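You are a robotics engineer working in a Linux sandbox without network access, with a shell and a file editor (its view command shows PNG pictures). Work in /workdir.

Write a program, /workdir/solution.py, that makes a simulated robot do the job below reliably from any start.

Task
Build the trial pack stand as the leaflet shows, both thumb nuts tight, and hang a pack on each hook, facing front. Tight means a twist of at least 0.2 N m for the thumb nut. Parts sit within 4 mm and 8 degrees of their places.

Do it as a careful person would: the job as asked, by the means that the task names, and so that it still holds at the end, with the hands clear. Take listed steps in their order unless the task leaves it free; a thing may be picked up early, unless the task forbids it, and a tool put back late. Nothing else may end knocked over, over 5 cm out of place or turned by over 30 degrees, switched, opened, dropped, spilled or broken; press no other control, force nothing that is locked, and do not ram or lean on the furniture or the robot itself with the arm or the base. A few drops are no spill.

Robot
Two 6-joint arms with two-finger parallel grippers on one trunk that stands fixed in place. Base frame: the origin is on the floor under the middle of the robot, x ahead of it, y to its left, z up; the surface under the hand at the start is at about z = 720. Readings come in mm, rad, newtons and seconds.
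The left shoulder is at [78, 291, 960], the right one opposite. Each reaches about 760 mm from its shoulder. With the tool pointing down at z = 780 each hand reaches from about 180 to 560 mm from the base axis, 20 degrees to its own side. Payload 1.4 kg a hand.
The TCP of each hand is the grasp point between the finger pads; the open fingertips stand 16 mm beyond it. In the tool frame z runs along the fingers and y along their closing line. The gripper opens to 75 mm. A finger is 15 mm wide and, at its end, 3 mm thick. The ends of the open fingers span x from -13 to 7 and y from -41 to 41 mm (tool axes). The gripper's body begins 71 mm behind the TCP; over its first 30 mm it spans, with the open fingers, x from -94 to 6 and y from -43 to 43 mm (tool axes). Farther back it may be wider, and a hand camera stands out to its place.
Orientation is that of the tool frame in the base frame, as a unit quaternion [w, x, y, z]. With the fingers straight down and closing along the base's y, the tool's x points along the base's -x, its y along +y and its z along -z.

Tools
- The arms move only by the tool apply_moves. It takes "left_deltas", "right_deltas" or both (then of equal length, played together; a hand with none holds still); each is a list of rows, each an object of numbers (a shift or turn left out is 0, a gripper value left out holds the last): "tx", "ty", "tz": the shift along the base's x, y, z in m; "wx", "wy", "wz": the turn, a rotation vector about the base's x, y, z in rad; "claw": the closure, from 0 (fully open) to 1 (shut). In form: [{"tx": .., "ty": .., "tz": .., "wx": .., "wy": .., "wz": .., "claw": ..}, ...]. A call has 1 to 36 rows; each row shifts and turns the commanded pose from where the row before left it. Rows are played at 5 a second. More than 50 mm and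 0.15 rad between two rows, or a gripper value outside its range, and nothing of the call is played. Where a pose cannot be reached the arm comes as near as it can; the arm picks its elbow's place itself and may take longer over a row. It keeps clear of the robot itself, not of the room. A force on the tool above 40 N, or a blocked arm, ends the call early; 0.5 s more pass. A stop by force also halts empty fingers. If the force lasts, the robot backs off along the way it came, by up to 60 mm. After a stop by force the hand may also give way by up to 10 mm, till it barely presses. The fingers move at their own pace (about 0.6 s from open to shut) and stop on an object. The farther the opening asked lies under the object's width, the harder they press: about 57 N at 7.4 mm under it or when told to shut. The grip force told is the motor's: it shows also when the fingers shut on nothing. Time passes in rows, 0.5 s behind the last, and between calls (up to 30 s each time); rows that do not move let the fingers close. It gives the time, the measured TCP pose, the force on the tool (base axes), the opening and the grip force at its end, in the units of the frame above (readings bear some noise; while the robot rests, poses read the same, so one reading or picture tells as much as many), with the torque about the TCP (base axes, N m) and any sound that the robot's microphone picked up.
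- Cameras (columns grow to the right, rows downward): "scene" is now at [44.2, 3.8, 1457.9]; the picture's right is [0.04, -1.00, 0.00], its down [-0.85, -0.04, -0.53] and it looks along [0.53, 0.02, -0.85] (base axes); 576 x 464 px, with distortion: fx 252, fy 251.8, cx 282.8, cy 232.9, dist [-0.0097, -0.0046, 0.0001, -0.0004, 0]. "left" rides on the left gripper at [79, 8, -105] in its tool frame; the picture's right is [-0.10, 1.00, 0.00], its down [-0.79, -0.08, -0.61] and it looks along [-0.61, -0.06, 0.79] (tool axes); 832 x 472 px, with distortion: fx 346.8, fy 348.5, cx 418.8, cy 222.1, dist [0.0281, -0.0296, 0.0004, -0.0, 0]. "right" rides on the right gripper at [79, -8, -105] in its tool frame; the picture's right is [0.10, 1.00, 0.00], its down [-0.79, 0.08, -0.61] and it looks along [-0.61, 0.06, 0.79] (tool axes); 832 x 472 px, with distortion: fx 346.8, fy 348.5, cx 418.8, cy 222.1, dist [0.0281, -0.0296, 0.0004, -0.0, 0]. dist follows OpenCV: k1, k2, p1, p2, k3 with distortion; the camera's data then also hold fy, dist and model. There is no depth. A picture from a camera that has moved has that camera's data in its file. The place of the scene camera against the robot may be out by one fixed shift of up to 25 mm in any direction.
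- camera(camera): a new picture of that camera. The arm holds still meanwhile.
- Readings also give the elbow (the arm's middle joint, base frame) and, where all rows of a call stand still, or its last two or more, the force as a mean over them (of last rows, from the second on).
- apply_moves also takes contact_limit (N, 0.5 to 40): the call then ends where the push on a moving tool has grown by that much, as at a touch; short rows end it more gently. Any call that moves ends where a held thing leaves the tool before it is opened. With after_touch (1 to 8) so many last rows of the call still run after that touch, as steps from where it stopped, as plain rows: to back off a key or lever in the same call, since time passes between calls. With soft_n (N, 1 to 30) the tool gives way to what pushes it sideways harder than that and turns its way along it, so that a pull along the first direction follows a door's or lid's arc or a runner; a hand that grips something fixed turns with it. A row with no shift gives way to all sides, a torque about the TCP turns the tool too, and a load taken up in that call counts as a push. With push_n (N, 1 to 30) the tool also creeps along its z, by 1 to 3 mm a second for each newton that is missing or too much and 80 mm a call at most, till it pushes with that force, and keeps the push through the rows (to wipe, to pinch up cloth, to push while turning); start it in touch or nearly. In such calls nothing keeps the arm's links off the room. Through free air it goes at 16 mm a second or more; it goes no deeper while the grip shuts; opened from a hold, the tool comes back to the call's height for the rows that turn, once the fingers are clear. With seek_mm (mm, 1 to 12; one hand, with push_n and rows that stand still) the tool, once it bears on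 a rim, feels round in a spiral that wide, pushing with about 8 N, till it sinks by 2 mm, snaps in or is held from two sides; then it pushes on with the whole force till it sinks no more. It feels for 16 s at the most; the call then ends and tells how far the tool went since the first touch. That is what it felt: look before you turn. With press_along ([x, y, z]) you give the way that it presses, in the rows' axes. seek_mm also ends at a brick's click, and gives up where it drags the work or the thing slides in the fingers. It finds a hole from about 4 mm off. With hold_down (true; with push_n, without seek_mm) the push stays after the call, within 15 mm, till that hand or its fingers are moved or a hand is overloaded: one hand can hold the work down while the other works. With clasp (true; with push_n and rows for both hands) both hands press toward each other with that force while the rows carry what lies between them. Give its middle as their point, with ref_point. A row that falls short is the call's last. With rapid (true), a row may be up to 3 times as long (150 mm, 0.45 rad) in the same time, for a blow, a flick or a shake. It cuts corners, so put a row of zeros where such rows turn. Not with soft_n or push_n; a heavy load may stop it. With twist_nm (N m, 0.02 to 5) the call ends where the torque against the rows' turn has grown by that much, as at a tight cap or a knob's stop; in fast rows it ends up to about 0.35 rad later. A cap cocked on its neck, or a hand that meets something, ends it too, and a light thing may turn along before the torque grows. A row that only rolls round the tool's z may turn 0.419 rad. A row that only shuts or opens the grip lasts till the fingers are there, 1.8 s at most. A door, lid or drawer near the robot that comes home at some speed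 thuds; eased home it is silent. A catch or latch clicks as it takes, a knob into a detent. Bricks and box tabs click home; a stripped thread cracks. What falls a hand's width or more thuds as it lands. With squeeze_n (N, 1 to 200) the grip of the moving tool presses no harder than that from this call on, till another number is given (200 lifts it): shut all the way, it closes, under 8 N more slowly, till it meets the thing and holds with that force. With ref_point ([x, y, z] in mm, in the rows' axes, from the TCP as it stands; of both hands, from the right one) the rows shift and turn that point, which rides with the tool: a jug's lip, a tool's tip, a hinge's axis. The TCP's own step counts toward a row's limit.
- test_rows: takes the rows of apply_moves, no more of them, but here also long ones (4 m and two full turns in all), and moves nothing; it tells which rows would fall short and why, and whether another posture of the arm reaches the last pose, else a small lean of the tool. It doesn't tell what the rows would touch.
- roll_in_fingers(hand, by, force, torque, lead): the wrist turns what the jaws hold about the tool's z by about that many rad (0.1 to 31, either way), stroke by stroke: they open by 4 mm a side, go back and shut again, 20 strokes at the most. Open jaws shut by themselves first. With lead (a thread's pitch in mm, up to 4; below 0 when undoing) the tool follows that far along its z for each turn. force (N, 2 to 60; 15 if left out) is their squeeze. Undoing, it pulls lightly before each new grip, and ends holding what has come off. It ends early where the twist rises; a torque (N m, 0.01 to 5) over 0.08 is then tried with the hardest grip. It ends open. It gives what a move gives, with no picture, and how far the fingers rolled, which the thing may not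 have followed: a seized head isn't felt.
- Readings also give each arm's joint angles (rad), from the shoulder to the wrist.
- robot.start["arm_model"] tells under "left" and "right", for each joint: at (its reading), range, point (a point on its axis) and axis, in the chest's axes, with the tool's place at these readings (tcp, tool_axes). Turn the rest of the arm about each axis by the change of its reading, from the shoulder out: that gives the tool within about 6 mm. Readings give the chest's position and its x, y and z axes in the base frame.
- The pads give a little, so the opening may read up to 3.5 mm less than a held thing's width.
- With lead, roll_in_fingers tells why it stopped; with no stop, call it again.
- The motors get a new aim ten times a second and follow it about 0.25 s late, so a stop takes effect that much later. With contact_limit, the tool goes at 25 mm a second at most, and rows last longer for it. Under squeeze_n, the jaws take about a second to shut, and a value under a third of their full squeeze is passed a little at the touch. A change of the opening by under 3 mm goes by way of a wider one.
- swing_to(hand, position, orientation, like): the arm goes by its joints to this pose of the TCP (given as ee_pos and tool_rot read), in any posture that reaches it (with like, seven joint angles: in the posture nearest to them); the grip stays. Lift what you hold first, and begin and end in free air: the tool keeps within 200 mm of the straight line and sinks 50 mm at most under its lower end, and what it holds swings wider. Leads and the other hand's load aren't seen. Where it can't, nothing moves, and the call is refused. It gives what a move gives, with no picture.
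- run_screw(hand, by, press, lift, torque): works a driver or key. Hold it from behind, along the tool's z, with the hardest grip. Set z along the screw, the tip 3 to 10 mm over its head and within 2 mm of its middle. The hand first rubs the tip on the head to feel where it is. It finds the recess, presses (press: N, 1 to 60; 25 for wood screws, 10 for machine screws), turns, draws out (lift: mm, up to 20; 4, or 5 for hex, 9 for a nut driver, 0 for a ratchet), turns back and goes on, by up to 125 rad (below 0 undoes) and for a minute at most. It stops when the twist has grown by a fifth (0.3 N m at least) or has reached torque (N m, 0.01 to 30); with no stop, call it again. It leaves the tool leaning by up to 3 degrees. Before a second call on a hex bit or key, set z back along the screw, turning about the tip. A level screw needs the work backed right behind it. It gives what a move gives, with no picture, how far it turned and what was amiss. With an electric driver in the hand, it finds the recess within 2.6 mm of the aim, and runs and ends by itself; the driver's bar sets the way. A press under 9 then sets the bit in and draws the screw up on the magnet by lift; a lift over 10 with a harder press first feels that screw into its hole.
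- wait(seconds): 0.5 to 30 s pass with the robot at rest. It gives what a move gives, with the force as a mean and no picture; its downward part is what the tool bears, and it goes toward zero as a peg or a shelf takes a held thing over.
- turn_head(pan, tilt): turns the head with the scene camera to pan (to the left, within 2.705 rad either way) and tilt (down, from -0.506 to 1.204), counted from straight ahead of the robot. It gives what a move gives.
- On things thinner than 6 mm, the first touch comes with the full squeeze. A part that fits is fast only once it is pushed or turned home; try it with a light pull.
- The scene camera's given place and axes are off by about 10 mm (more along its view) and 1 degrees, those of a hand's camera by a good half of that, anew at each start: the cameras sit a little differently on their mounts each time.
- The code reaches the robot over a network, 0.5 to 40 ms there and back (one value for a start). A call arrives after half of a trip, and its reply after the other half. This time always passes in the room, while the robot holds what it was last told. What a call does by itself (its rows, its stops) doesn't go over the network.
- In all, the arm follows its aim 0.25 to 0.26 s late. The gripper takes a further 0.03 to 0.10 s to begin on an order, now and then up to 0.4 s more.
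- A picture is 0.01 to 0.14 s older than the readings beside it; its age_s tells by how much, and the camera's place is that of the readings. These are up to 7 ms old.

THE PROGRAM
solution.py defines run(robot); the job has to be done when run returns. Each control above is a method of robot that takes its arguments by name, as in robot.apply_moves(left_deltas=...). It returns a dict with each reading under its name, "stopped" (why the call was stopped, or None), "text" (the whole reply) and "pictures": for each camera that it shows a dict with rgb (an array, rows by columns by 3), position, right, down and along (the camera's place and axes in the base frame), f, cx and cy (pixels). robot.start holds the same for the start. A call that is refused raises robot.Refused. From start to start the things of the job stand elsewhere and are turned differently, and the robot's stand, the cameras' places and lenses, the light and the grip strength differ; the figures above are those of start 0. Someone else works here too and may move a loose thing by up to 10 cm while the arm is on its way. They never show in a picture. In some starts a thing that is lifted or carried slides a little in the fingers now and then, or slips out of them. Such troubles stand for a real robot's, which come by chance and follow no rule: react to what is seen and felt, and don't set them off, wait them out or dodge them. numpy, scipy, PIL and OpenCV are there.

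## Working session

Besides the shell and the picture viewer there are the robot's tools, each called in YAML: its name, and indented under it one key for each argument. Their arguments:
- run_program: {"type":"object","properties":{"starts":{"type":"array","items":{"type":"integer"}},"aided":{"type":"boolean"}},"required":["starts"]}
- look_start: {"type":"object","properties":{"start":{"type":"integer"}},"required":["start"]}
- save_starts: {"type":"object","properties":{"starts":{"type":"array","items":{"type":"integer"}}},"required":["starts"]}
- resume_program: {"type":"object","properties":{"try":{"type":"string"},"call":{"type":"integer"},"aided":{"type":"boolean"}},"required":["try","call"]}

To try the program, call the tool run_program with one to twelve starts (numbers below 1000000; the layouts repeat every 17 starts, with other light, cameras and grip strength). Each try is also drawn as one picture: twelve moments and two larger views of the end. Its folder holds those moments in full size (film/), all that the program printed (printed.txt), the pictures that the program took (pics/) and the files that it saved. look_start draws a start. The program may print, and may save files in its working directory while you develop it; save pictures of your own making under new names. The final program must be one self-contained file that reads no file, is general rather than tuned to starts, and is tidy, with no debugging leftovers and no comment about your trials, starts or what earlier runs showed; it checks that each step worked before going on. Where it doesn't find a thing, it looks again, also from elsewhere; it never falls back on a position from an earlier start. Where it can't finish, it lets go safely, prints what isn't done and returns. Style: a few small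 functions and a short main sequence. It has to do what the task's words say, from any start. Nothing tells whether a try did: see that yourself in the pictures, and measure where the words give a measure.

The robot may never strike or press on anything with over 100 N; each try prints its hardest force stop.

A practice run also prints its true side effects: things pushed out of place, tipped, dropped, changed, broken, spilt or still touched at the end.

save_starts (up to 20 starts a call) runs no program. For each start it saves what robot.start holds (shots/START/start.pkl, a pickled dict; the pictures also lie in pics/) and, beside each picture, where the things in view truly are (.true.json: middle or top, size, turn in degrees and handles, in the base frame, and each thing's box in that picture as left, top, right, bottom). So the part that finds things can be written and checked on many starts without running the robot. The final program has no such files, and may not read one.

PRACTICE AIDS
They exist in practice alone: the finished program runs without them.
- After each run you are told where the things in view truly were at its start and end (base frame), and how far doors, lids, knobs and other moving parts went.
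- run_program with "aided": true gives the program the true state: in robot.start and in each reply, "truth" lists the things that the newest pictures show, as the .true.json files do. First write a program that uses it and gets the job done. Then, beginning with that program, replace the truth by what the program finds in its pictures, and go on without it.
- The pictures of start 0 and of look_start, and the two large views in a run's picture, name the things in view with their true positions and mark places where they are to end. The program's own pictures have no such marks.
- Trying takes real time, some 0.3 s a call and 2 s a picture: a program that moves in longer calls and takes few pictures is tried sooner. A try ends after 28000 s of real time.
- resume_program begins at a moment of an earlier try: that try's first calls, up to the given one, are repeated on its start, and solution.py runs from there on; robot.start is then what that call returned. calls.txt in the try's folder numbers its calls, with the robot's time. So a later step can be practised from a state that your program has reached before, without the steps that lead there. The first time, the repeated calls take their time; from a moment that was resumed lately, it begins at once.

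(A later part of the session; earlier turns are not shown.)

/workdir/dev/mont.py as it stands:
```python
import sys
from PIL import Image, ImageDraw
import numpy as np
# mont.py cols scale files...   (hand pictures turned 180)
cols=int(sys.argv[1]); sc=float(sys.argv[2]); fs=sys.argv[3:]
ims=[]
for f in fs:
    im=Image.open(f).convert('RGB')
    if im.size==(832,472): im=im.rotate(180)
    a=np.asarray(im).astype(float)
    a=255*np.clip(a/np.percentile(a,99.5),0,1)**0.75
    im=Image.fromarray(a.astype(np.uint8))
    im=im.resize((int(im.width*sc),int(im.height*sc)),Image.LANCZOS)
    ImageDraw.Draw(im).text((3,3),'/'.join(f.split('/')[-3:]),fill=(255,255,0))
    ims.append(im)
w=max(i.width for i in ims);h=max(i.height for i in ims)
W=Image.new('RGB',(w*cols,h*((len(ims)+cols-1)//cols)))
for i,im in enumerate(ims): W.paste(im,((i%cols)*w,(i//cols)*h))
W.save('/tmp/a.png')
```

View /tmp/a.png

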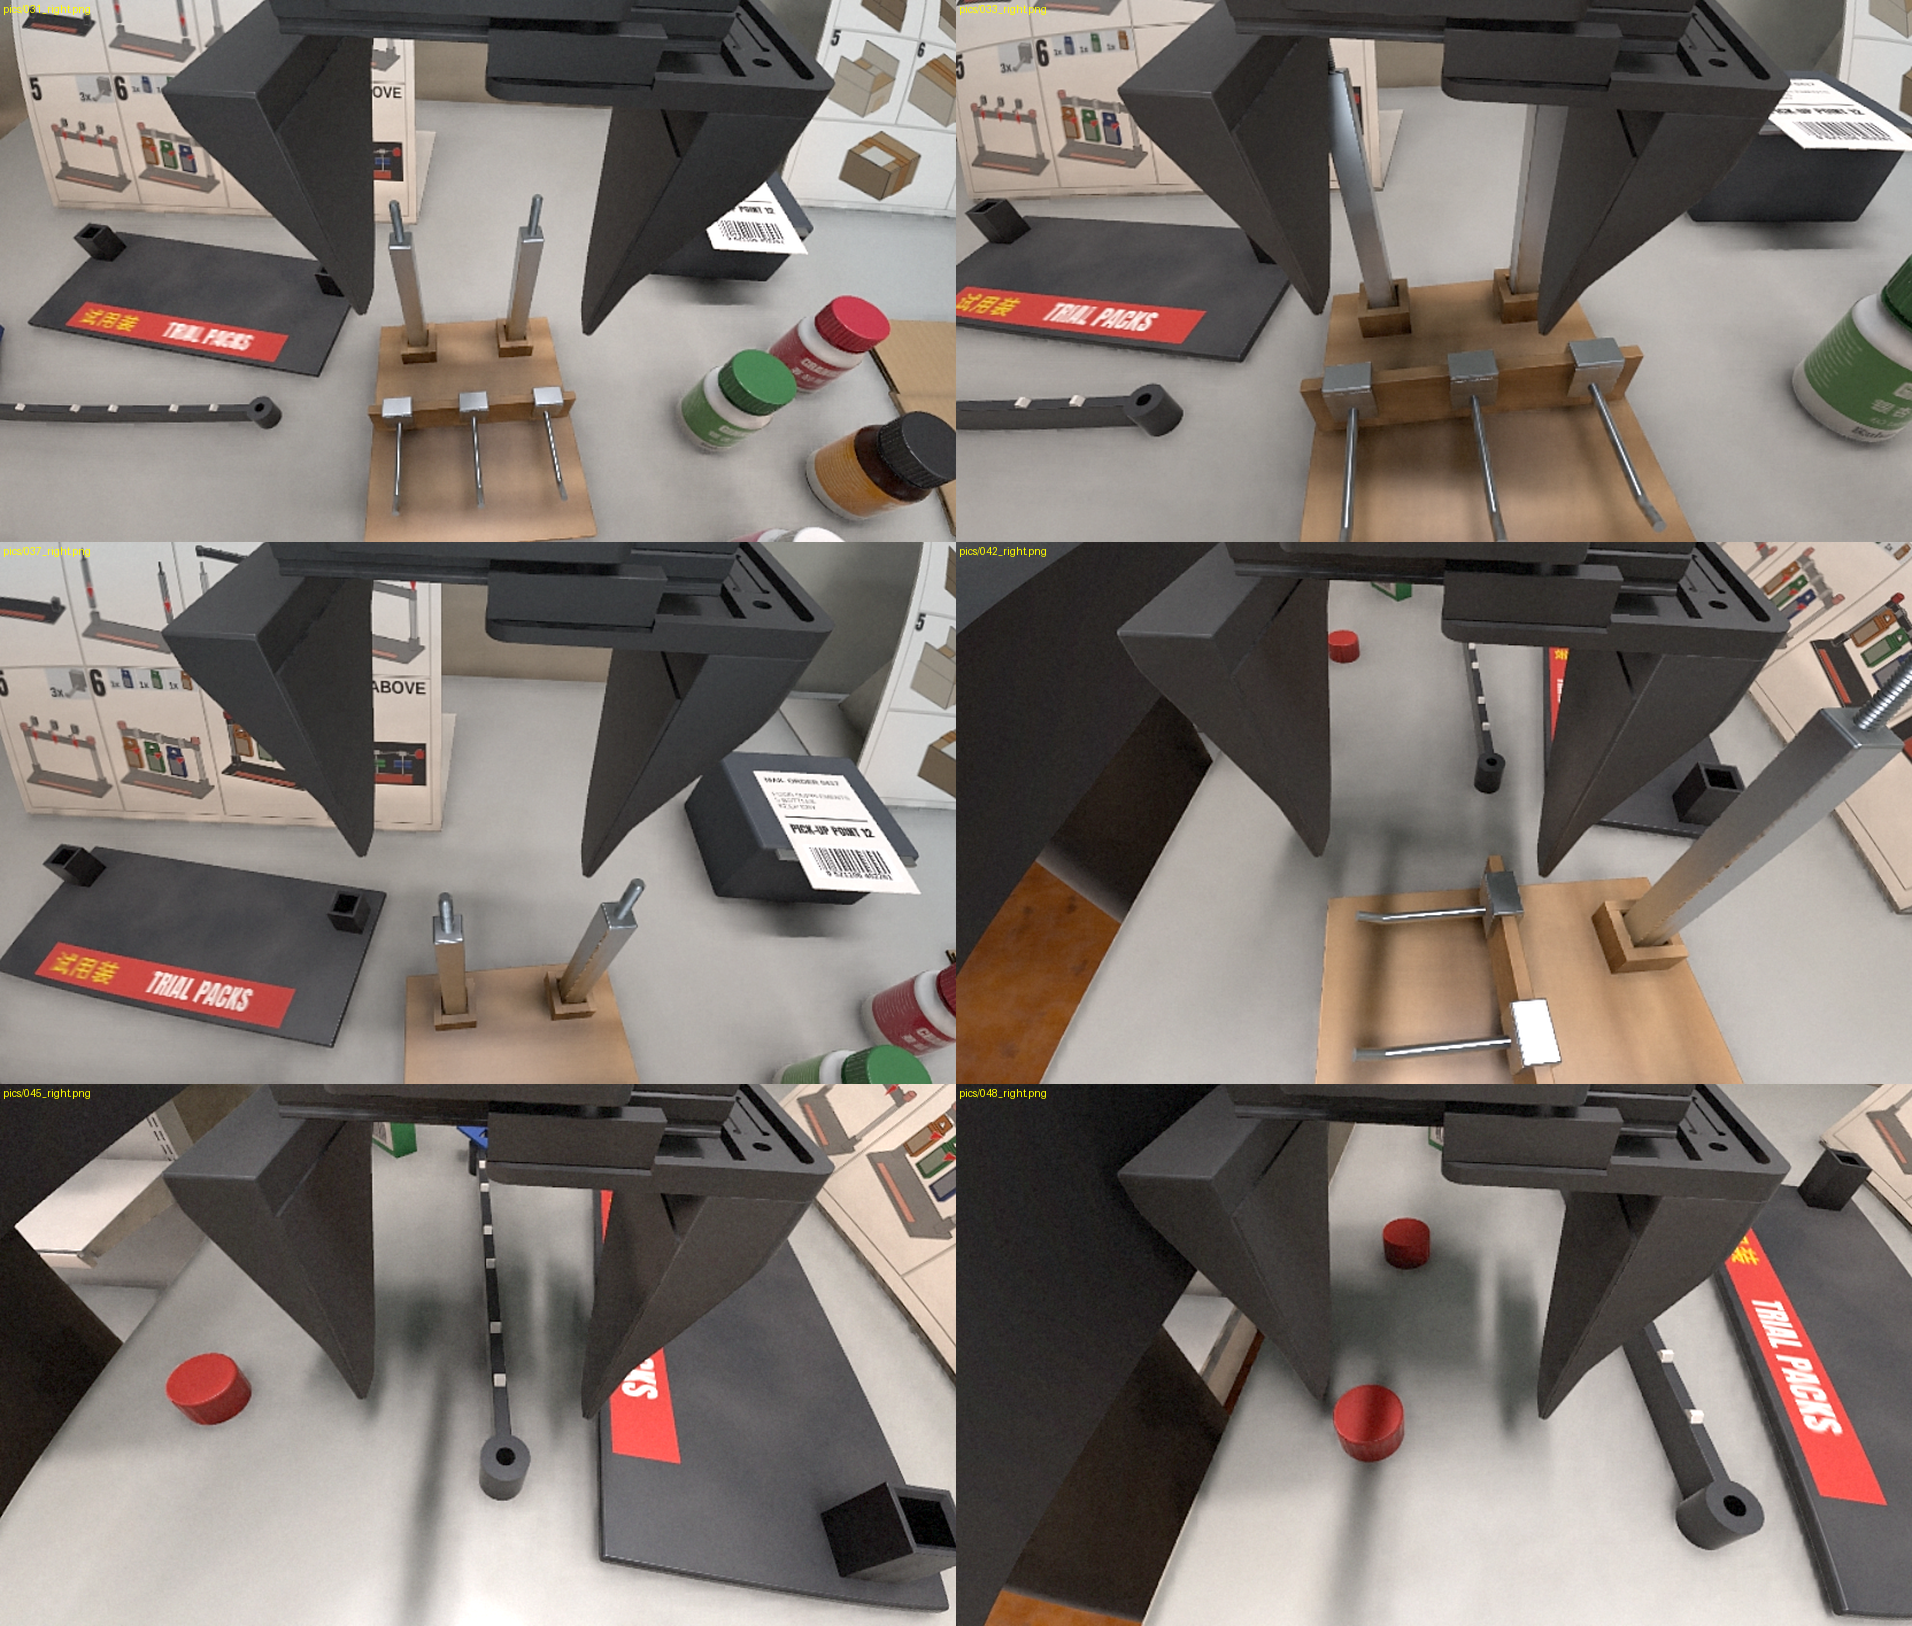

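```bash
cd /workdir; python3 -c "
import pickle,numpy as np
from scipy.spatial.transform import Rotation as Rot
np.set_printoptions(precision=2,suppress=True,linewidth=200)
from PIL import Image
W=Image.new('RGB',(4*450,5*260))
for s in range(17):
    d=pickle.load(open(f'shots/{s}/start.pkl','rb'))
    for h in ['left','right']:
        q=d[h+'_tool_rot'];R=Rot.from_quat([q[1],q[2],q[3],q[0]]).as_matrix()
        p=d['pictures'][h]
        print(s,h,R.T@(p['position']-d[h+'_ee_pos']),R.T@p['along'],R.T@p['right'],p['f'],p['fy'],p['cx'],p['cy'],p['dist'][:4]*100,p['rgb'].shape, d[h+'_width'])
    p=d['pictures']['scene'];print('   ',p['position'],p['f'],p['cx'],p['cy'],p['rgb'].shape)
    im=Image.fromarray(d['pictures']['left']['rgb']).rotate(180).point(lambda v:255*(v/255)**.6)
    W.paste(im.resize((450,255)),((s%4)*450,(s//4)*260))
W.save('/tmp/a.png')
"
```

```text
0 left [  79.55    8.17 -105.29] [-0.61 -0.06  0.79] [-0.1  1.  -0. ] 346.8 348.5 418.8 222.1 [ 2.81 -2.96  0.04 -0.  ] (472, 832, 3) 75.0
0 right [  79.08   -7.58 -106.14] [-0.61  0.06  0.79] [ 0.1  1.  -0. ] 346.8 348.5 418.8 222.1 [ 2.81 -2.96  0.04 -0.  ] (472, 832, 3) 75.0
    [  44.2    3.8 1457.9] 252.0 282.8 232.9 (464, 576, 3)
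1 left [  79.4     7.6  -105.35] [-0.61 -0.06  0.79] [-0.1  1.   0. ] 346.8 348.5 418.8 222.1 [ 2.81 -2.96  0.04 -0.  ] (472, 832, 3) 75.0
1 right [  79.12   -7.94 -105.43] [-0.61  0.06  0.79] [0.1 1.  0. ] 346.8 348.5 418.8 222.1 [ 2.81 -2.96  0.04 -0.  ] (472, 832, 3) 75.0
    [  29.8   -1.5 1446.3] 249.6 282.8 232.9 (464, 576, 3)
2 left [  79.01    8.04 -105.09] [-0.61 -0.06  0.79] [-0.1  1.  -0. ] 346.8 348.5 418.8 222.1 [ 2.81 -2.96  0.04 -0.  ] (472, 832, 3) 74.9
2 right [  78.86   -7.73 -105.83] [-0.61  0.06  0.79] [ 0.1  1.  -0. ] 346.8 348.5 418.8 222.1 [ 2.81 -2.96  0.04 -0.  ] (472, 832, 3) 74.9
    [  31.    19.7 1449. ] 272.5 282.8 232.9 (464, 576, 3)
3 left [  79.58    7.22 -105.22] [-0.61 -0.06  0.79] [-0.1  1.  -0. ] 346.8 348.5 418.8 222.1 [ 2.81 -2.96  0.04 -0.  ] (472, 832, 3) 74.9
3 right [  79.46   -7.8  -106.17] [-0.61  0.06  0.79] [ 0.1  1.  -0. ] 346.8 348.5 418.8 222.1 [ 2.81 -2.96  0.04 -0.  ] (472, 832, 3) 74.9
    [  37.4   -2.3 1452.1] 264.1 282.8 232.9 (464, 576, 3)
4 left [  79.44    6.98 -105.42] [-0.61 -0.06  0.79] [-0.1  1.   0. ] 346.8 348.5 418.8 222.1 [ 2.81 -2.96  0.04 -0.  ] (472, 832, 3) 75.0
4 right [  79.55   -7.58 -105.97] [-0.61  0.06  0.79] [0.1 1.  0. ] 346.8 348.5 418.8 222.1 [ 2.81 -2.96  0.04 -0.  ] (472, 832, 3) 75.0
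    [  38.1    7.5 1452.8] 267.2 282.8 232.9 (464, 576, 3)
5 left [  79.27    7.61 -105.1 ] [-0.61 -0.06  0.79] [-0.1  1.  -0. ] 346.8 348.5 418.8 222.1 [ 2.81 -2.96  0.04 -0.  ] (472, 832, 3) 74.9
5 right [  79.33   -7.45 -105.85] [-0.61  0.06  0.79] [ 0.1  1.  -0. ] 346.8 348.5 418.8 222.1 [ 2.81 -2.96  0.04 -0.  ] (472, 832, 3) 74.9
    [  24.     8.1 1442.9] 264.2 282.8 232.9 (464, 576, 3)
6 left [  79.19    7.38 -105.24] [-0.61 -0.06  0.79] [-0.1  1.  -0. ] 346.8 348.5 418.8 222.1 [ 2.81 -2.96  0.04 -0.  ] (472, 832, 3) 74.9
6 right [  79.68   -8.22 -105.72] [-0.61  0.06  0.79] [ 0.1  1.  -0. ] 346.8 348.5 418.8 222.1 [ 2.81 -2.96  0.04 -0.  ] (472, 832, 3) 74.9
    [  53.    15.9 1468.6] 282.0 282.8 232.9 (464, 576, 3)
7 left [  79.44    8.08 -105.02] [-0.61 -0.06  0.79] [-0.1  1.   0. ] 346.8 348.5 418.8 222.1 [ 2.81 -2.96  0.04 -0.  ] (472, 832, 3) 74.9
7 right [  79.31   -7.67 -105.73] [-0.61  0.06  0.79] [0.1 1.  0. ] 346.8 348.5 418.8 222.1 [ 2.81 -2.96  0.04 -0.  ] (472, 832, 3) 74.9
    [  38.4   15.5 1454. ] 253.1 282.8 232.9 (464, 576, 3)
8 left [  79.      7.07 -105.19] [-0.61 -0.06  0.79] [-0.1  1.   0. ] 346.8 348.5 418.8 222.1 [ 2.81 -2.96  0.04 -0.  ] (472, 832, 3) 75.1
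8 right [  79.6    -8.18 -105.68] [-0.61  0.06  0.79] [0.1 1.  0. ] 346.8 348.5 418.8 222.1 [ 2.81 -2.96  0.04 -0.  ] (472, 832, 3) 75.1
    [  32.2   17.4 1449.5] 239.7 282.8 232.9 (464, 576, 3)
9 left [  79.43    7.34 -104.96] [-0.61 -0.06  0.79] [-0.1  1.   0. ] 346.8 348.5 418.8 222.1 [ 2.81 -2.96  0.04 -0.  ] (472, 832, 3) 75.0
9 right [  79.12   -7.62 -105.92] [-0.61  0.06  0.79] [0.1  0.99 0.  ] 346.8 348.5 418.8 222.1 [ 2.81 -2.96  0.04 -0.  ] (472, 832, 3) 75.0
    [  28.8   21.7 1447.8] 272.5 282.8 232.9 (464, 576, 3)
10 left [  78.91    7.74 -105.28] [-0.61 -0.06  0.79] [-0.1  1.   0. ] 346.8 348.5 418.8 222.1 [ 2.81 -2.96  0.04 -0.  ] (472, 832, 3) 75.1
10 right [  78.83   -7.94 -105.67] [-0.61  0.06  0.79] [0.1 1.  0. ] 346.8 348.5 418.8 222.1 [ 2.81 -2.96  0.04 -0.  ] (472, 832, 3) 75.1
    [  31.7    8.  1448. ] 310.6 282.8 232.9 (464, 576, 3)
11 left [  79.65    7.45 -105.2 ] [-0.61 -0.06  0.79] [-0.1  1.   0. ] 346.8 348.5 418.8 222.1 [ 2.81 -2.96  0.04 -0.  ] (472, 832, 3) 75.0
11 right [  79.43   -7.45 -105.75] [-0.61  0.06  0.79] [0.1 1.  0. ] 346.8 348.5 418.8 222.1 [ 2.81 -2.96  0.04 -0.  ] (472, 832, 3) 75.0
    [  37.4   -5.4 1452.2] 262.9 282.8 232.9 (464, 576, 3)
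12 left [  78.9     7.55 -105.22] [-0.61 -0.06  0.79] [-0.1  1.   0. ] 346.8 348.5 418.8 222.1 [ 2.81 -2.96  0.04 -0.  ] (472, 832, 3) 75.0
12 right [  79.21   -8.18 -106.22] [-0.61  0.06  0.79] [0.1 1.  0. ] 346.8 348.5 418.8 222.1 [ 2.81 -2.96  0.04 -0.  ] (472, 832, 3) 75.0
    [  41.2    4.6 1455.4] 298.3 282.8 232.9 (464, 576, 3)
13 left [  79.05    8.3  -105.44] [-0.61 -0.06  0.79] [-0.1  1.   0. ] 346.8 348.5 418.8 222.1 [ 2.81 -2.96  0.04 -0.  ] (472, 832, 3) 74.9
13 right [  78.82   -7.95 -105.93] [-0.61  0.06  0.79] [ 0.1  1.  -0. ] 346.8 348.5 418.8 222.1 [ 2.81 -2.96  0.04 -0.  ] (472, 832, 3) 74.9
    [  39.2    2.7 1453.6] 307.6 282.8 232.9 (464, 576, 3)
14 left [  79.74    7.95 -105.41] [-0.61 -0.06  0.79] [-0.1  1.   0. ] 346.8 348.5 418.8 222.1 [ 2.81 -2.96  0.04 -0.  ] (472, 832, 3) 75.0
14 right [  79.67   -7.53 -106.29] [-0.61  0.06  0.79] [ 0.1  1.  -0. ] 346.8 348.5 418.8 222.1 [ 2.81 -2.96  0.04 -0.  ] (472, 832, 3) 75.0
    [  35.1   -0.4 1450.3] 312.9 282.8 232.9 (464, 576, 3)
15 left [  78.82    7.75 -105.14] [-0.61 -0.06  0.79] [-0.1  1.   0. ] 346.8 348.5 418.8 222.1 [ 2.81 -2.96  0.04 -0.  ] (472, 832, 3) 74.9
15 right [  79.07   -7.67 -105.73] [-0.61  0.06  0.79] [0.1 1.  0. ] 346.8 348.5 418.8 222.1 [ 2.81 -2.96  0.04 -0.  ] (472, 832, 3) 74.9
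    [  49.5   -8.7 1463.6] 256.3 282.8 232.9 (464, 576, 3)
16 left [  78.72    7.66 -105.23] [-0.61 -0.06  0.79] [-0.1  1.   0. ] 346.8 348.5 418.8 222.1 [ 2.81 -2.96  0.04 -0.  ] (472, 832, 3) 74.9
16 right [  78.93   -8.24 -106.14] [-0.61  0.06  0.79] [0.1  0.99 0.  ] 346.8 348.5 418.8 222.1 [ 2.81 -2.96  0.04 -0.  ] (472, 832, 3) 74.9
    [  37.8    0.1 1452.4] 246.2 282.8 232.9 (464, 576, 3)
```

View /tmp/a.png

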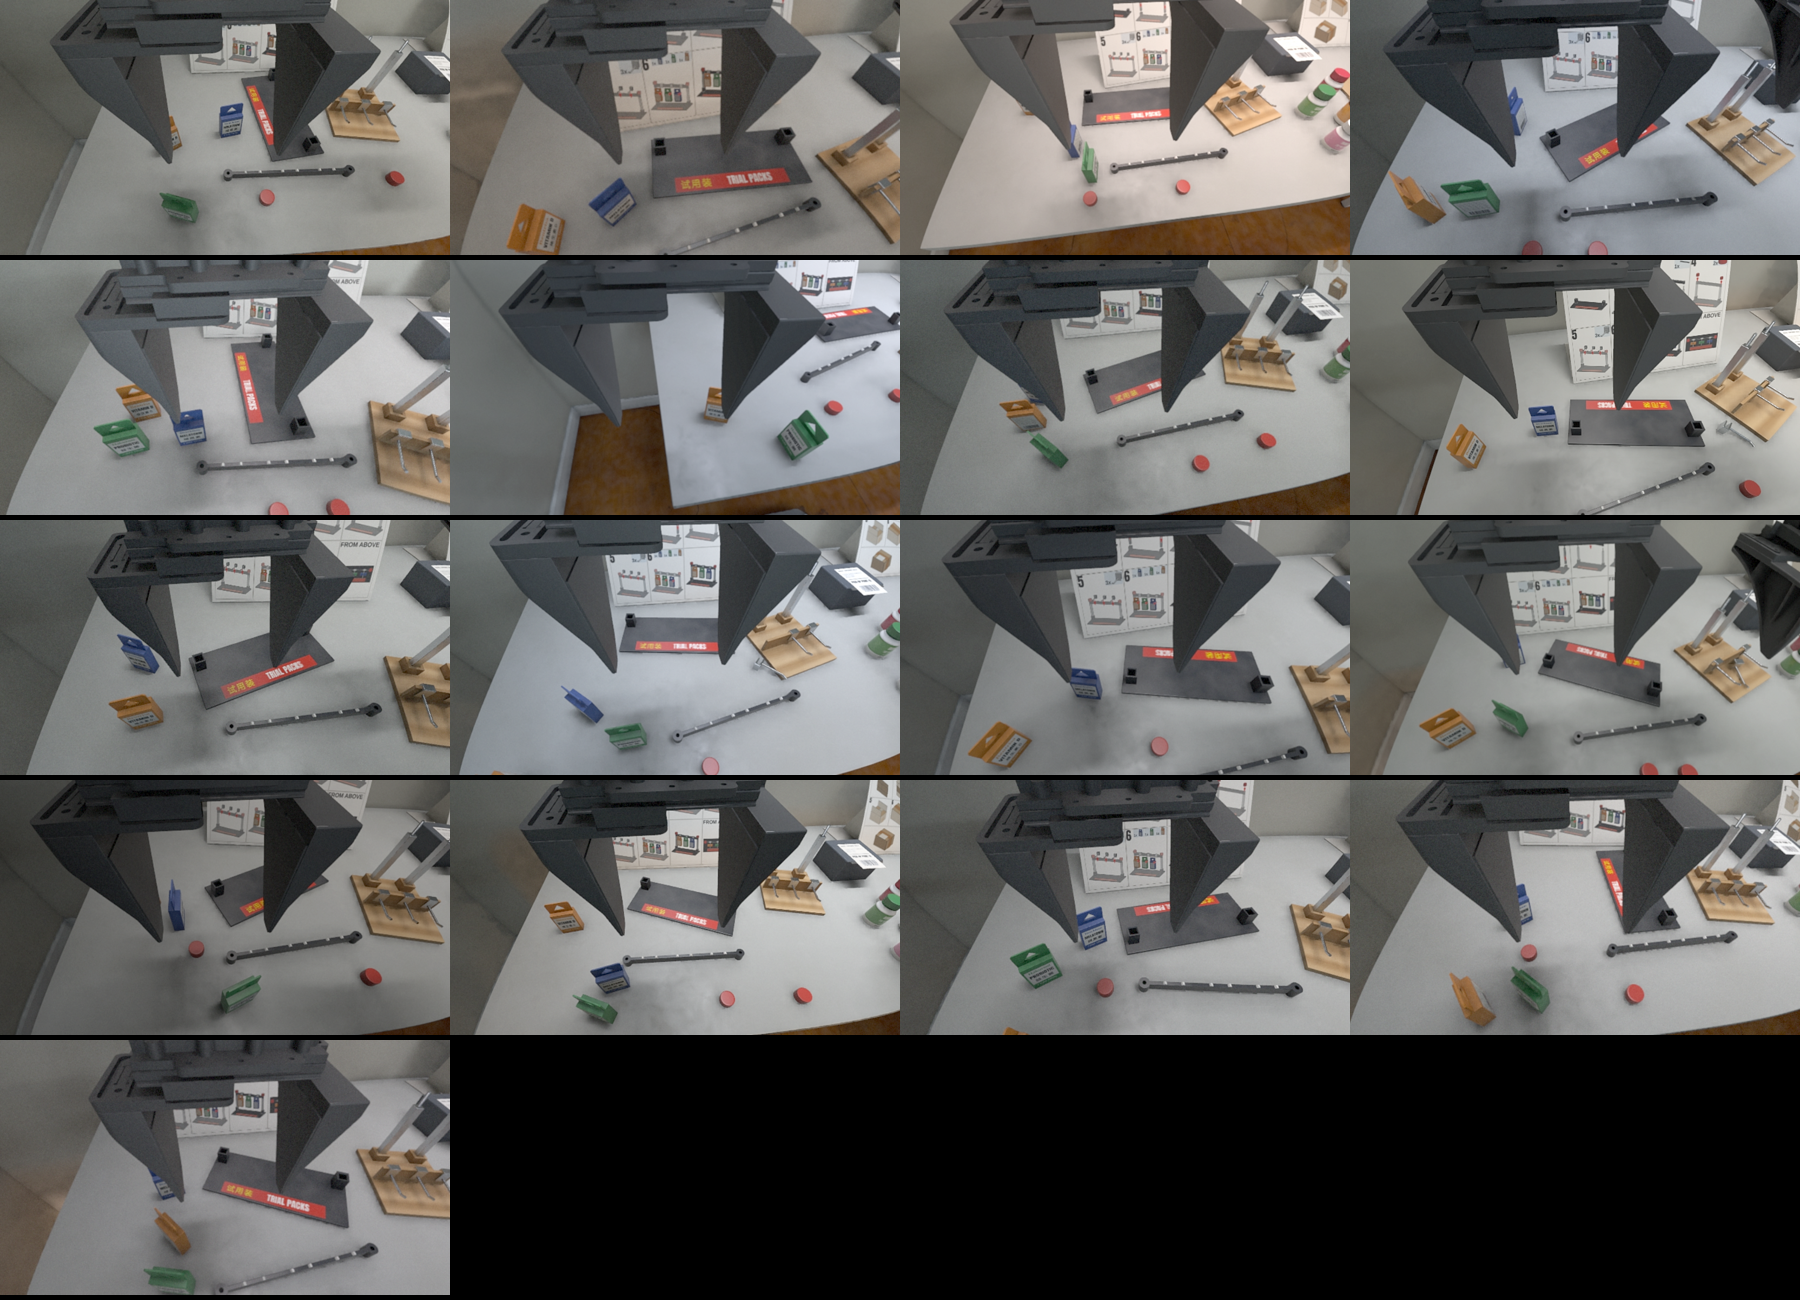

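```bash
cd /workdir; python3 -c "
import pickle,numpy as np
np.set_printoptions(precision=2,suppress=True,linewidth=200)
for s in range(0,17,3):
    d=pickle.load(open(f'shots/{s}/start.pkl','rb'))
    for h in ['left','right']:
        m=d['arm_model'][h];P=np.array(m['point']);A=np.array(m['axis']);q=np.array(m['at']);T=np.array(m['tool_axes']);tcp=np.array(m['tcp'])
        W=P[5]+A[5]*((P[6]-P[5])@A[5])
        f=P[4]-P[3];u=P[3]-P[1]
        rad=np.array([P[1,0]-P[0,0],P[1,1]-P[0,1],0]);r0=np.linalg.norm(rad);rad/=r0
        w=W-P[4]
        print(s,h,P[0],round(r0,2),np.linalg.norm(u).round(2),np.linalg.norm(f).round(2),np.linalg.norm(w).round(2),T@(tcp-W),np.array([np.arctan2(u@rad,u[2])-q[1],np.arctan2(f@rad,f[2])-q[1]-q[3],(np.arctan2(w@rad,w[2])-q[1]-q[3]-q[4]+1)%(2*np.pi)-1])*1000, np.array(d[h+'_ee_pos'])-tcp, (np.array(d[h+'_joint angles'])-q)*1000)
"
```

```text
0 left [ 60.  300.  -40.9] 19.99 263.98 252.17 73.98 [ 43.99  -0.02 166.34] [   0.19 -240.24   -0.03] [  0.1  -0.1 959.9] [ 0.15  0.07  0.    0.01 -0.14 -0.07  0.03]
0 right [  60.  -300.   -40.9] 19.99 264.05 252.18 73.96 [ 43.93   0.02 166.34] [   0.16 -239.92    0.22] [  0.1   0.  960. ] [-1.11 -0.03  0.    0.42 -0.53 -0.41 -0.27]
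3 left [ 60.  300.  -40.9] 19.94 264.06 252.26 74.08 [ 43.96   0.03 166.24] [   0.18 -240.18    0.79] [  0.2   0.1 960. ] [ 0.02 -0.94  0.    0.73  0.03  0.39  0.78]
3 right [  60.  -300.   -40.9] 19.97 263.98 252.16 73.99 [ 44.01  -0.04 166.28] [   0.17 -240.49   -0.88] [ -0.1   0.2 960. ] [ 0.73  0.36  0.   -0.3   0.   -0.31  0.79]
6 left [ 60.  300.  -40.9] 19.98 264.04 252.21 73.97 [ 43.99  -0.04 166.28] [   0.06 -239.8    -0.48] [ -0.1   0.  960. ] [-0.47  0.4   0.    0.06 -0.07  0.49 -0.98]
6 right [  60.  -300.   -40.9] 20.01 263.96 252.2 74.04 [ 44.     0.09 166.31] [  -0.04 -240.35   -1.14] [  0.    0.2 960. ] [-1.06 -0.54  0.    0.25 -0.26  1.18  0.05]
9 left [ 60.  300.  -40.9] 20.04 263.95 252.23 74.03 [ 44.04   0.03 166.26] [  -0.12 -240.39   -0.58] [ -0.1   0.  960. ] [-0.96 -1.07  0.    0.4   0.39  0.96 -0.64]
9 right [  60.  -300.   -40.9] 20.04 263.99 252.14 74.03 [ 43.91   0.02 166.28] [  -0.01 -240.31    0.11] [ -0.1   0.1 960. ] [-1.07 -0.29  0.   -0.03 -0.07 -0.73 -0.61]
12 left [ 60.  300.  -40.9] 20.04 263.99 252.25 73.99 [ 44.09   0.01 166.37] [  -0.26 -240.24   -1.12] [  0.1   0.  960.1] [-0.96 -0.35  0.    0.01 -0.09  0.79 -0.65]
12 right [  60.  -300.   -40.9] 19.94 264.07 252.17 73.98 [ 43.97   0.12 166.27] [   0.37 -239.79    0.48] [  0.    0.1 959.9] [ 0.3   0.13  0.   -0.67 -0.78 -0.24  0.44]
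15 left [ 60.  300.  -40.9] 19.99 263.96 252.21 73.94 [ 43.95   0.01 166.35] [   0.03 -240.25    0.07] [  0.   -0.1 960.1] [ 1.12 -0.49  0.    0.22  1.17  0.14  0.01]
15 right [  60.  -300.   -40.9] 20.0 264.02 252.27 73.95 [ 44.     0.01 166.34] [   0.04 -239.9     0.46] [ -0.1  -0.2 959.8] [ 0.38 -0.79  0.   -0.08 -0.26  0.13  0.37]
```

```bash
cd /workdir; cat > dev/k0.py <<'E'
import numpy as np, cv2, pickle, os
from scipy.spatial.transform import Rotation as Rot
SIDE={'left':1,'right':-1}
def pose(R=np.eye(3),p=(0,0,0)):
    T=np.eye(4);T[:3,:3]=R;T[:3,3]=p;return T
def rx(a): c,s=np.cos(a),np.sin(a); return np.array([[1,0,0],[0,c,-s],[0,s,c]])
def ry(a): c,s=np.cos(a),np.sin(a); return np.array([[c,0,s],[0,1,0],[-s,0,c]])
def rz(a): c,s=np.cos(a),np.sin(a); return np.array([[c,-s,0],[s,c,0],[0,0,1]])
def inv(T): return pose(T[:3,:3].T,-T[:3,:3].T@T[:3,3])
def rv(R): return Rot.from_matrix(R[:3,:3]).as_rotvec()
def quat2R(q): return Rot.from_quat([q[1],q[2],q[3],q[0]]).as_matrix()
DOWN=np.diag([-1.,1,-1]); D=np.pi/180
LO=np.array([-2.5,-1.53,0.035,-1.535,-1.53,-2.059]);HI=np.array([2.5,2.05,3.05,1.535,1.53,2.059])
def canon(h,q):
    s=SIDE[h]; return np.array([-s*q[0],q[1],q[3],q[4],-s*(q[5]-np.pi/2),-s*q[6]])
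def fk(h,a):
    A=rz(a[0]); t=np.cumsum(a[1:4])-[0,0.2402,0]; L=np.array([264,252.2,74])
    R=A@ry(t[2])@rx(a[4])@rz(a[5])
    W=np.array([60,300*SIDE[h],960])+A@[20+L@np.sin(t),0,L@np.cos(t)]
    return pose(R,W+R@[44,0,166.3])
def ik(h,T):
    R=T[:3,:3];W=T[:3,3]-R@[44,0,166.3]-[60,300*SIDE[h],960]
    az=np.arctan2(W[1],W[0]);M=rz(-az)@R
    b=-np.arcsin(M[1,2]);ph=np.arctan2(M[0,2],M[2,2])%(2*np.pi);c=np.arctan2(M[1,0],M[1,1])
    r=np.hypot(W[0],W[1])-20-74*np.sin(ph);z=W[2]-74*np.cos(ph)
    k=(r*r+z*z-264**2-252.2**2)/(2*264*252.2)
    if abs(k)>1: return None
    e=np.arccos(k);q2=np.arctan2(r,z)-np.arctan2(252.2*np.sin(e),264+252.2*np.cos(e))
    return np.array([az,q2,e+.2402,ph-q2-e-.2402,b,c])
def margin(h,T):
    a=ik(h,T)
    if a is None: return -1
    return min((a-LO).min(),(HI-a).min(),a[2]-.2402-.2)
def rdpose(r,h): return pose(quat2R(r[h+'_tool_rot']),r[h+'_ee_pos'])
class X:
    def __init__(s,robot):
        s.r=robot; s.last=robot.start; s.log=[]
        s.cmd={h:rdpose(robot.start,h) for h in SIDE}
    def rows(s,A,B,claw=None,step=35,turn=.13):
        d=B[:3,3]-A[:3,3]; w=rv(B[:3,:3]@A[:3,:3].T)
        n=int(max(np.linalg.norm(d)/step,np.linalg.norm(w)/turn))+1
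        row=dict(tx=d[0]/n/1e3,ty=d[1]/n/1e3,tz=d[2]/n/1e3,wx=w[0]/n,wy=w[1]/n,wz=w[2]/n)
        if claw is not None: row['claw']=claw
        return [row]*n
    def move(s,h,T,claw=None,step=35,quiet=False,tail=0,**kw):
        rows=s.rows(s.cmd[h],T,claw,step)+[{}]*tail
        for i in range(0,len(rows),36): r=s.r.apply_moves(**{h+'_deltas':rows[i:i+36]},**kw)
        s.cmd[h]=T.copy(); s.last=r; M=rdpose(r,h)
        if not quiet: print(h,T[:3,3].round(1),'err',(M-T)[:3,3].round(1),(rv(M[:3,:3]@T[:3,:3].T)/D).round(2),r['stopped'],'F',r[h+'_ft_force'],'w',r[h+'_width'],r[h+'_grasp_force'])
        if r['stopped'] or np.linalg.norm((M-T)[:3,3])>15: s.cmd[h]=M
        return r
    def pic(s,c,tag=''):
        p=s.r.camera(camera=c)['pictures'][c]
        s.log.append(dict(cam=c,tag=tag,pic=p,read={k:v for k,v in s.last.items() if k not in('pictures','text')},cmd={h:s.cmd[h].copy() for h in SIDE}))
        return p
    def save(s): pickle.dump(s.log,open('log.pkl','wb'))
E
cat dev/k0.py > solution.py; cat >> solution.py <<'E'
def run(robot):
    x=X(robot); rng=np.random.default_rng(1)
    for h in SIDE: print(fk(h,canon(h,robot.start[h+'_joint angles']))-rdpose(robot.start,h))
    base=[t for t in robot.start['truth'] if t['name']=='stand base'][0]
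    print(base); c=np.array(base['centre']);c[2]=730
    park={h:pose(rz(SIDE[h]*.3)@DOWN,[250,400*SIDE[h],990]) for h in SIDE}
    for h in SIDE: x.move(h,park[h])
    x.pic('scene')
    for h in SIDE:
        x.move(h,pose(DOWN,[230,60*SIDE[h],960]))
        x.move(h,pose(ry(.5)@DOWN,[150,60*SIDE[h],930]))
        for cl in (0,.2,.4,.6,.8,1):
            x.move(h,x.cmd[h],claw=cl,tail=4); x.pic(h,'fingers')
        x.move(h,pose(DOWN,[230,60*SIDE[h],960]),claw=0)
        P=[]
        while len(P)<24:
            R=rz(rng.uniform(-2.2,2.2))@ry(rng.uniform(-.6,.25))@rx(rng.normal()*.2)@DOWN
            look=R@np.array([-.33+rng.normal()*.05,rng.normal()*.1,.94]);d=rng.uniform(260,420)
            p=c-look*d-R@[79,0,-105]
            T=pose(R,p)
            if p[2]>(915 if p[1]<-20 else 850) and p[0]<500 and margin(h,T)>.15 and (R@[-44,0,-166]+p)[0]<530: P.append(T)
        P.sort(key=lambda T:ik(h,T)[5])
        for T in P:
            x.move(h,T,tail=1); x.pic(h,'base')
        x.move(h,pose(DOWN,[300,100*SIDE[h],990]))
        x.move(h,park[h])
    x.save()
E
```

```text
(no output)
```

run_program:
  starts: [1,8]
  aided: true

```text
start 1: the program ran to its end; ended at 126 s after 133 calls; force stops 0; side effects: none; picture: runs/004_start1/film.png
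truly, at the start (base frame, mm): stand base middle [441.0, 55.0, 739.0], turned -96.0 degrees; stand post middle [397.0, -159.0, 809.0], turned -81.0 degrees; stand post middle [409.0, -238.0, 809.0], turned -81.0 degrees; crossbar middle [321.0, 71.0, 731.0], turned -85.0 degrees; display hook middle [302.0, -161.0, 755.0], turned -81.0 degrees; vitamin d pack middle [367.0, 353.0, 767.0], turned -5.0 degrees; display hook middle [310.0, -213.0, 755.0], turned -81.0 degrees; probiotic pack middle [234.0, 228.0, 767.0], turned 134.0 degrees; display hook middle [318.0, -264.0, 755.0], turned -81.0 degrees; melatonin pack middle [387.0, 253.0, 767.0], turned -55.0 degrees; thumb nut middle [209.0, 96.0, 728.0], turned 34.0 degrees; thumb nut middle [207.0, -23.0, 728.0], turned -116.0 degrees; parts holder middle [344.0, -208.0, 742.0], turned -81.0 degrees; leaflet middle [649.0, 83.0, 853.0], turned -89.0 degrees; ginkgo bottle middle [355.0, -390.0, 761.0], turned -90.0 degrees; biotin bottle middle [255.0, -390.0, 758.0], turned -105.0 degrees
truly, at the end (base frame, mm): stand base middle [441.0, 55.0, 739.0], turned -96.0 degrees; stand post middle [397.0, -159.0, 809.0], turned -81.0 degrees; stand post middle [409.0, -238.0, 809.0], turned -81.0 degrees; crossbar middle [321.0, 71.0, 731.0], turned -85.0 degrees; display hook middle [302.0, -161.0, 755.0], turned -81.0 degrees; vitamin d pack middle [367.0, 353.0, 767.0], turned -5.0 degrees; display hook middle [310.0, -213.0, 755.0], turned -81.0 degrees; probiotic pack middle [234.0, 228.0, 767.0], turned 134.0 degrees; display hook middle [318.0, -264.0, 755.0], turned -81.0 degrees; melatonin pack middle [387.0, 253.0, 767.0], turned -55.0 degrees; thumb nut middle [209.0, 96.0, 728.0], turned 34.0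 degrees; thumb nut middle [207.0, -23.0, 728.0], turned -116.0 degrees; biotin bottle middle [255.0, -390.0, 758.0], turned -105.0 degrees; magnesium bottle middle [225.0, -475.0, 764.0], turned -80.0 degrees; turmeric bottle middle [315.0, -475.0, 763.0], turned -65.0 degrees; ginkgo bottle middle [355.0, -390.0, 761.0], turned -90.0 degrees
0.06  0.17] None F [0.4, -0.6, -1.8] w 75.0 0.0
right [375.9 -98.2 946.4] err [-1.7  1.5  0.4] [-0.07  0.1   0.3 ] None F [4.8, 1.8, 2.1] w 75.0 0.1
right [422.3 -97.5 926.3] err [-1.5 -1.1  2.7] [-0.4  -0.17  0.16] None F [-0.7, 0.3, 2.3] w 75.0 0.1
right [396.4 -77.4 946.6] err [-1.3  1.2  0.6] [ 0.28 -0.27  0.39] None F [-3.1, -2.4, -1.2] w 75.0 0.0
right [303.4 -49.1 984.7] err [-1.9  0.3 -2.2] [0.11 0.37 0.4 ] None F [1.9, 1.2, -1.4] w 75.0 0.0
right [ 322.4 -131.2  952.9] err [-0.7 -1.3  0.3] [-0.55 -0.23  0.06] None F [2.7, 1.1, 1.0] w 75.0 0.1
right [419.9 -70.5 967.2] err [-0.6 -0.7  1.2] [0.13 0.08 0.23] None F [-6.3, -4.5, -3.2] w 75.0 0.2
right [368.1 -25.2 940.2] err [-1.7 -1.4 -1.4] [-0.33  0.09  0.24] None F [4.8, 4.6, 1.9] w 75.0 0.1
right [337.   15.6 889.8] err [-1.4 -0.9 -1.6] [-0.25  0.32  0.28] None F [-2.6, -2.5, -1.8] w 75.0 0.1
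right [408.5 -12.8 965.3] err [-0.9 -1.7  2.3] [-0.31 -0.35  0.2 ] None F [-5.7, -4.4, -2.8] w 75.0 0.0
right [378.4  -2.  933.2] err [-0.4 -0.9  3.5] [ 0.15 -0.33  0.18] None F [-1.5, -1.2, 1.4] w 75.0 0.0
right [357.4 -20.6 915.9] err [-2.  -0.9  0.6] [-0.21  0.36  0.41] None F [5.3, 3.7, 0.6] w 75.0 0.1
right [379.1 -62.5 937.7] err [-0.5 -1.2 -0.8] [-0.56 -0.16 -0.14] None F [6.4, 5.3, 0.4] w 75.0 0.0
right [258.1 -16.4 916.4] err [-1.8 -1.1  2.4] [-0.27  0.38  0.36] None F [2.3, 3.4, -0.2] w 75.0 0.0
right [266.6   2.7 952.1] err [-1.3  1.4  1.1] [0.15 0.28 0.14] None F [-1.4, -5.0, -1.3] w 75.0 0.2
right [231.1  71.8 928. ] err [-1.8  0.4  0.5] [0.34 0.21 0.29] None F [-1.0, -5.5, -1.8] w 75.0 0.1
right [367.5  63.9 897.1] err [-1.4 -0.6  2.8] [ 0.01 -0.06  0.18] None F [-1.2, -1.3, 0.6] w 75.0 0.1
right [371.9  44.3 928.2] err [-1.3  0.3  1.1] [ 0.   -0.29  0.21] None F [-2.2, -1.3, -0.5] w 75.0 0.1
right [409.7  60.2 868.9] err [-2.3  1.   1.5] [0.12 0.31 0.17] None F [-5.7, -5.8, -1.1] w 75.0 0.0
right [396.7 -11.7 906.3] err [-1.4 -0.2 -1.1] [-0.2   0.27  0.09] None F [5.9, 2.7, -0.6] w 75.0 0.1
right [363.7 130.5 883.3] err [-2.6  1.   2. ] [0.36 0.29 0.09] None F [-5.0, -9.0, -2.9] w 75.0 0.0
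right [363.3  30.1 987.2] err [-1.2 -1.8 -0.9] [ 0.   -0.06  0.07] None F [5.0, 3.8, 1.8] w 75.0 0.0
right [374.2  81.8 878.4] err [-1.6 -1.1  1.1] [ 0.43  0.49 -0.08] None F [-3.9, -6.5, -0.9] w 75.0 0.1
right [ 300. -100.  990.] err [-0.4 -0.5 -0.2] [-0.23  0.34 -0.57] None F [-2.6, -1.8, -3.1] w 75.0 0.0
right [ 250. -400.  990.] err [-1.4 -0.3  1. ] [-0.06  0.36 -0.06] None F [-3.9, 1.2, -3.4] w 75.0 0.1

start 8: the program ran to its end; ended at 124 s after 133 calls; force stops 0; side effects: none; picture: runs/004_start8/film.png
truly, at the start (base frame, mm): stand base middle [457.0, 142.0, 739.0], turned -76.0 degrees; stand post middle [393.0, -140.0, 809.0], turned -110.0 degrees; stand post middle [366.0, -215.0, 809.0], turned -110.0 degrees; crossbar middle [326.0, 101.0, 731.0], turned -90.0 degrees; display hook middle [309.0, -97.0, 755.0], turned -110.0 degrees; vitamin d pack middle [361.0, 362.0, 767.0], turned -82.0 degrees; display hook middle [291.0, -146.0, 755.0], turned -110.0 degrees; probiotic pack middle [239.0, 233.0, 767.0], turned -90.0 degrees; display hook middle [274.0, -195.0, 755.0], turned -110.0 degrees; melatonin pack middle [475.0, 379.0, 767.0], turned -116.0 degrees; thumb nut middle [249.0, 302.0, 728.0], turned 77.0 degrees; thumb nut middle [232.0, 120.0, 728.0], turned -70.0 degrees; parts holder middle [323.0, -157.0, 742.0], turned -110.0 degrees; biotin bottle middle [305.0, -340.0, 758.0], turned -105.0 degrees; ginkgo bottle middle [405.0, -340.0, 761.0], turned -90.0 degrees; turmeric bottle middle [365.0, -425.0, 763.0], turned -65.0 degrees
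truly, at the end (base frame, mm): stand base middle [457.0, 142.0, 739.0], turned -76.0 degrees; stand post middle [393.0, -140.0, 809.0], turned -110.0 degrees; stand post middle [366.0, -215.0, 809.0], turned -110.0 degrees; crossbar middle [326.0, 101.0, 731.0], turned -90.0 degrees; display hook middle [309.0, -97.0, 755.0], turned -110.0 degrees; vitamin d pack middle [361.0, 362.0, 767.0], turned -82.0 degrees; display hook middle [291.0, -146.0, 755.0], turned -110.0 degrees; probiotic pack middle [239.0, 233.0, 767.0], turned -90.0 degrees; display hook middle [274.0, -195.0, 755.0], turned -110.0 degrees; melatonin pack middle [475.0, 379.0, 767.0], turned -116.0 degrees; thumb nut middle [249.0, 302.0, 728.0], turned 77.0 degrees; thumb nut middle [232.0, 120.0, 728.0], turned -70.0 degrees; magnesium bottle middle [275.0, -425.0, 764.0], turned -80.0 degrees; biotin bottle middle [305.0, -340.0, 758.0], turned -105.0 degrees; turmeric bottle middle [365.0, -425.0, 763.0], turned -65.0 degrees; ginkgo bottle middle [405.0, -340.0, 761.0], turned -90.0 degrees
 -1. ] [-0.81 -0.3   0.18] None F [3.7, 3.0, 1.3] w 74.8 0.1
right [438.3 -10.5 926.3] err [-1.   0.6  1.3] [-0.38  0.03  0.05] None F [2.9, 1.3, 1.3] w 74.8 0.1
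right [412.4   9.6 946.6] err [ 0.5 -0.1  2.5] [ 0.37 -0.16  0.25] None F [-6.4, -6.0, -2.6] w 74.8 0.0
right [448.1  55.  881. ] err [ 0.3 -0.5  3.1] [ 0.53 -0.3   0.31] None F [-6.7, -5.5, -1.2] w 74.8 0.1
right [373.1  91.8 870.8] err [-1.8 -1.1 -1.7] [-0.29  0.53  0.38] None F [5.5, 7.7, -0.8] w 74.8 0.1
right [319.4  37.9 984.7] err [2.  1.7 0.7] [ 0.11 -0.13  0.51] None F [3.8, 3.9, 1.0] w 74.8 0.1
right [338.4 -44.2 952.9] err [ 0.9 -0.  -0.7] [-0.33 -0.4   0.17] None F [4.9, 1.5, 1.5] w 74.8 0.0
right [435.8  42.5 864.7] err [ 0.5 -1.6  1.1] [-0.    0.15 -0.07] None F [2.1, 1.4, 1.6] w 74.8 0.1
right [375.9  22.3 905.1] err [ 0.4 -2.   0.1] [-0.09  0.41  0.33] None F [4.1, 2.5, -0.4] w 74.8 0.0
right [353.  102.6 889.8] err [-0.1  1.4  5.5] [ 0.28 -0.32  0.46] None F [-4.3, -5.6, -0.6] w 74.8 0.0
right [384.1  61.8 940.2] err [1.4 0.  5.3] [-0.08 -0.57  0.21] None F [-6.3, -6.5, -4.0] w 74.8 0.2
right [333.2  16.3 896.1] err [-0.2  0.7  1.7] [-0.25  0.32  0.43] None F [3.5, 4.3, 0.1] w 74.8 0.2
right [411.8  89.1 871.8] err [ 3.  -1.3  3.8] [ 0.06 -0.49  0.19] None F [-6.4, -6.3, -1.2] w 74.8 0.1
right [344.2  55.1 918.3] err [0.7 0.8 1.4] [0.08 0.46 0.24] None F [4.2, 4.9, 0.8] w 74.8 0.1
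right [373.4  66.4 915.9] err [2.4 1.  2.2] [-0.16 -0.46  0.14] None F [-9.1, -9.9, -2.3] w 74.8 0.1
right [395.1  24.5 937.7] err [ 3.  -0.1 -0.3] [-0.24 -0.58  0.09] None F [7.7, 6.4, 2.5] w 74.8 0.0
right [274.1  70.6 916.4] err [-1.  -1.   0.2] [-0.3   0.36  0.46] None F [2.7, 5.8, 0.3] w 74.8 0.0
right [310.3 114.7 947.3] err [0.5 2.  4.1] [ 0.25 -0.05  0.43] None F [-4.1, -7.8, -2.9] w 74.8 0.1
right [433.4  64.5 887.6] err [-0.9 -0.2  2.1] [ 0.17 -0.75  0.15] None F [-1.1, -1.1, 1.5] w 74.8 0.1
right [273.3  66.  912.1] err [-2.9 -1.3  1.7] [-0.34  0.53  0.4 ] None F [1.9, 4.4, 0.5] w 74.8 0.0
right [282.6  89.7 952.1] err [-2.  -1.3  1.9] [-0.13 -0.45  0.36] None F [-3.5, -5.9, -1.5] w 74.8 0.0
right [334.1 103.8 987.4] err [ 0.7 -1.3  2.9] [ 0.08 -0.33  0.37] None F [-4.6, -6.0, -2.1] w 74.8 0.2
right [412.7  75.3 906.3] err [0.9 0.1 3.1] [-0.02 -0.85  0.47] None F [-5.9, -5.1, -1.3] w 74.8 0.1
right [ 300. -100.  990.] err [-0.1  3.6  2.7] [ 0.11  0.11 -0.34] None F [5.0, 3.3, 1.7] w 74.8 0.1
right [ 250. -400.  990.] err [-1.   1.3  2.6] [-0.24 -0.08 -0.06] None F [-3.5, 1.3, -2.7] w 74.8 0.0
```

```bash
cd /workdir; python3 -c "
import pickle,cv2,numpy as np
L=pickle.load(open('runs/004_start8/log.pkl','rb'))
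print([(i,l['cam'],l['tag']) for i,l in enumerate(L)][:12], L[1]['read'].keys())
print([l['read'][l['cam']+'_width'] for l in L if l['tag']=='fingers'])
"; head -12 runs/004_start8/printed.txt; cd runs/004_start8; python3 /workdir/dev/mont.py 3 0.75 $(ls pics/*right.png | sed -n '2,7p;9,17p')
```

```text
[(0, 'scene', ''), (1, 'left', 'fingers'), (2, 'left', 'fingers'), (3, 'left', 'fingers'), (4, 'left', 'fingers'), (5, 'left', 'fingers'), (6, 'left', 'fingers'), (7, 'left', 'base'), (8, 'left', 'base'), (9, 'left', 'base'), (10, 'left', 'base'), (11, 'left', 'base')] dict_keys(['stopped', 'clock', 'left_ee_pos', 'left_tool_rot', 'left_ft_force', 'left_mean force', 'left_wrist_torque', 'left_width', 'left_grasp_force', 'left_joint angles', 'left_elbow', 'right_ee_pos', 'right_tool_rot', 'right_ft_force', 'right_mean force', 'right_wrist_torque', 'right_width', 'right_grasp_force', 'right_joint angles', 'right_elbow', "left joints allow a turn about the tool's z of", 'chest position', 'chest axes', 'head pan, tilt', 'truth'])
[75.1, 59.8, 44.9, 29.9, 15.0, 0.0, 75.1, 59.8, 44.9, 29.9, 15.0, 0.0]
[[-3.12536008e-06 -2.00236066e-03  4.64245144e-04  1.70658008e-01]
 [-1.99891625e-03  7.12466288e-06  6.81464446e-04  2.22189052e-02]
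 [-4.58892464e-04  6.70383418e-04  1.75248290e-06 -1.13104617e-01]
 [ 0.00000000e+00  0.00000000e+00  0.00000000e+00  0.00000000e+00]]
[[ 2.86467970e-05 -9.82398102e-04  3.19062527e-03  1.17839753e-01]
 [-9.77943779e-04 -4.51865119e-06  4.95475384e-04 -6.68083145e-04]
 [-3.19303863e-03  4.73697790e-04  2.43629764e-05  2.22181482e-01]
 [ 0.00000000e+00  0.00000000e+00  0.00000000e+00  0.00000000e+00]]
{'name': 'stand base', 'centre': [457.0, 142.0, 739.0], 'size': [280.0, 120.0, 38.0], 'yaw': -76.0, 'tilt': 0, 'foot_top_z': [720.0, 758.0]}
left [250. 400. 990.] err [3.  0.3 0.8] [0.23 0.03 0.06] None F [-0.9, -1.6, -3.4] w 75.1 0.0
right [ 250. -400.  990.] err [-1.6 -0.7 -3.2] [-0.05 -0.34 -0.06] None F [-3.2, 1.4, -2.6] w 75.1 0.1
left [230.  60. 960.] err [2.5 1.8 3.2] [-0.46 -0.11  0.11] None F [-3.3, 4.3, -2.2] w 75.1 0.1
```

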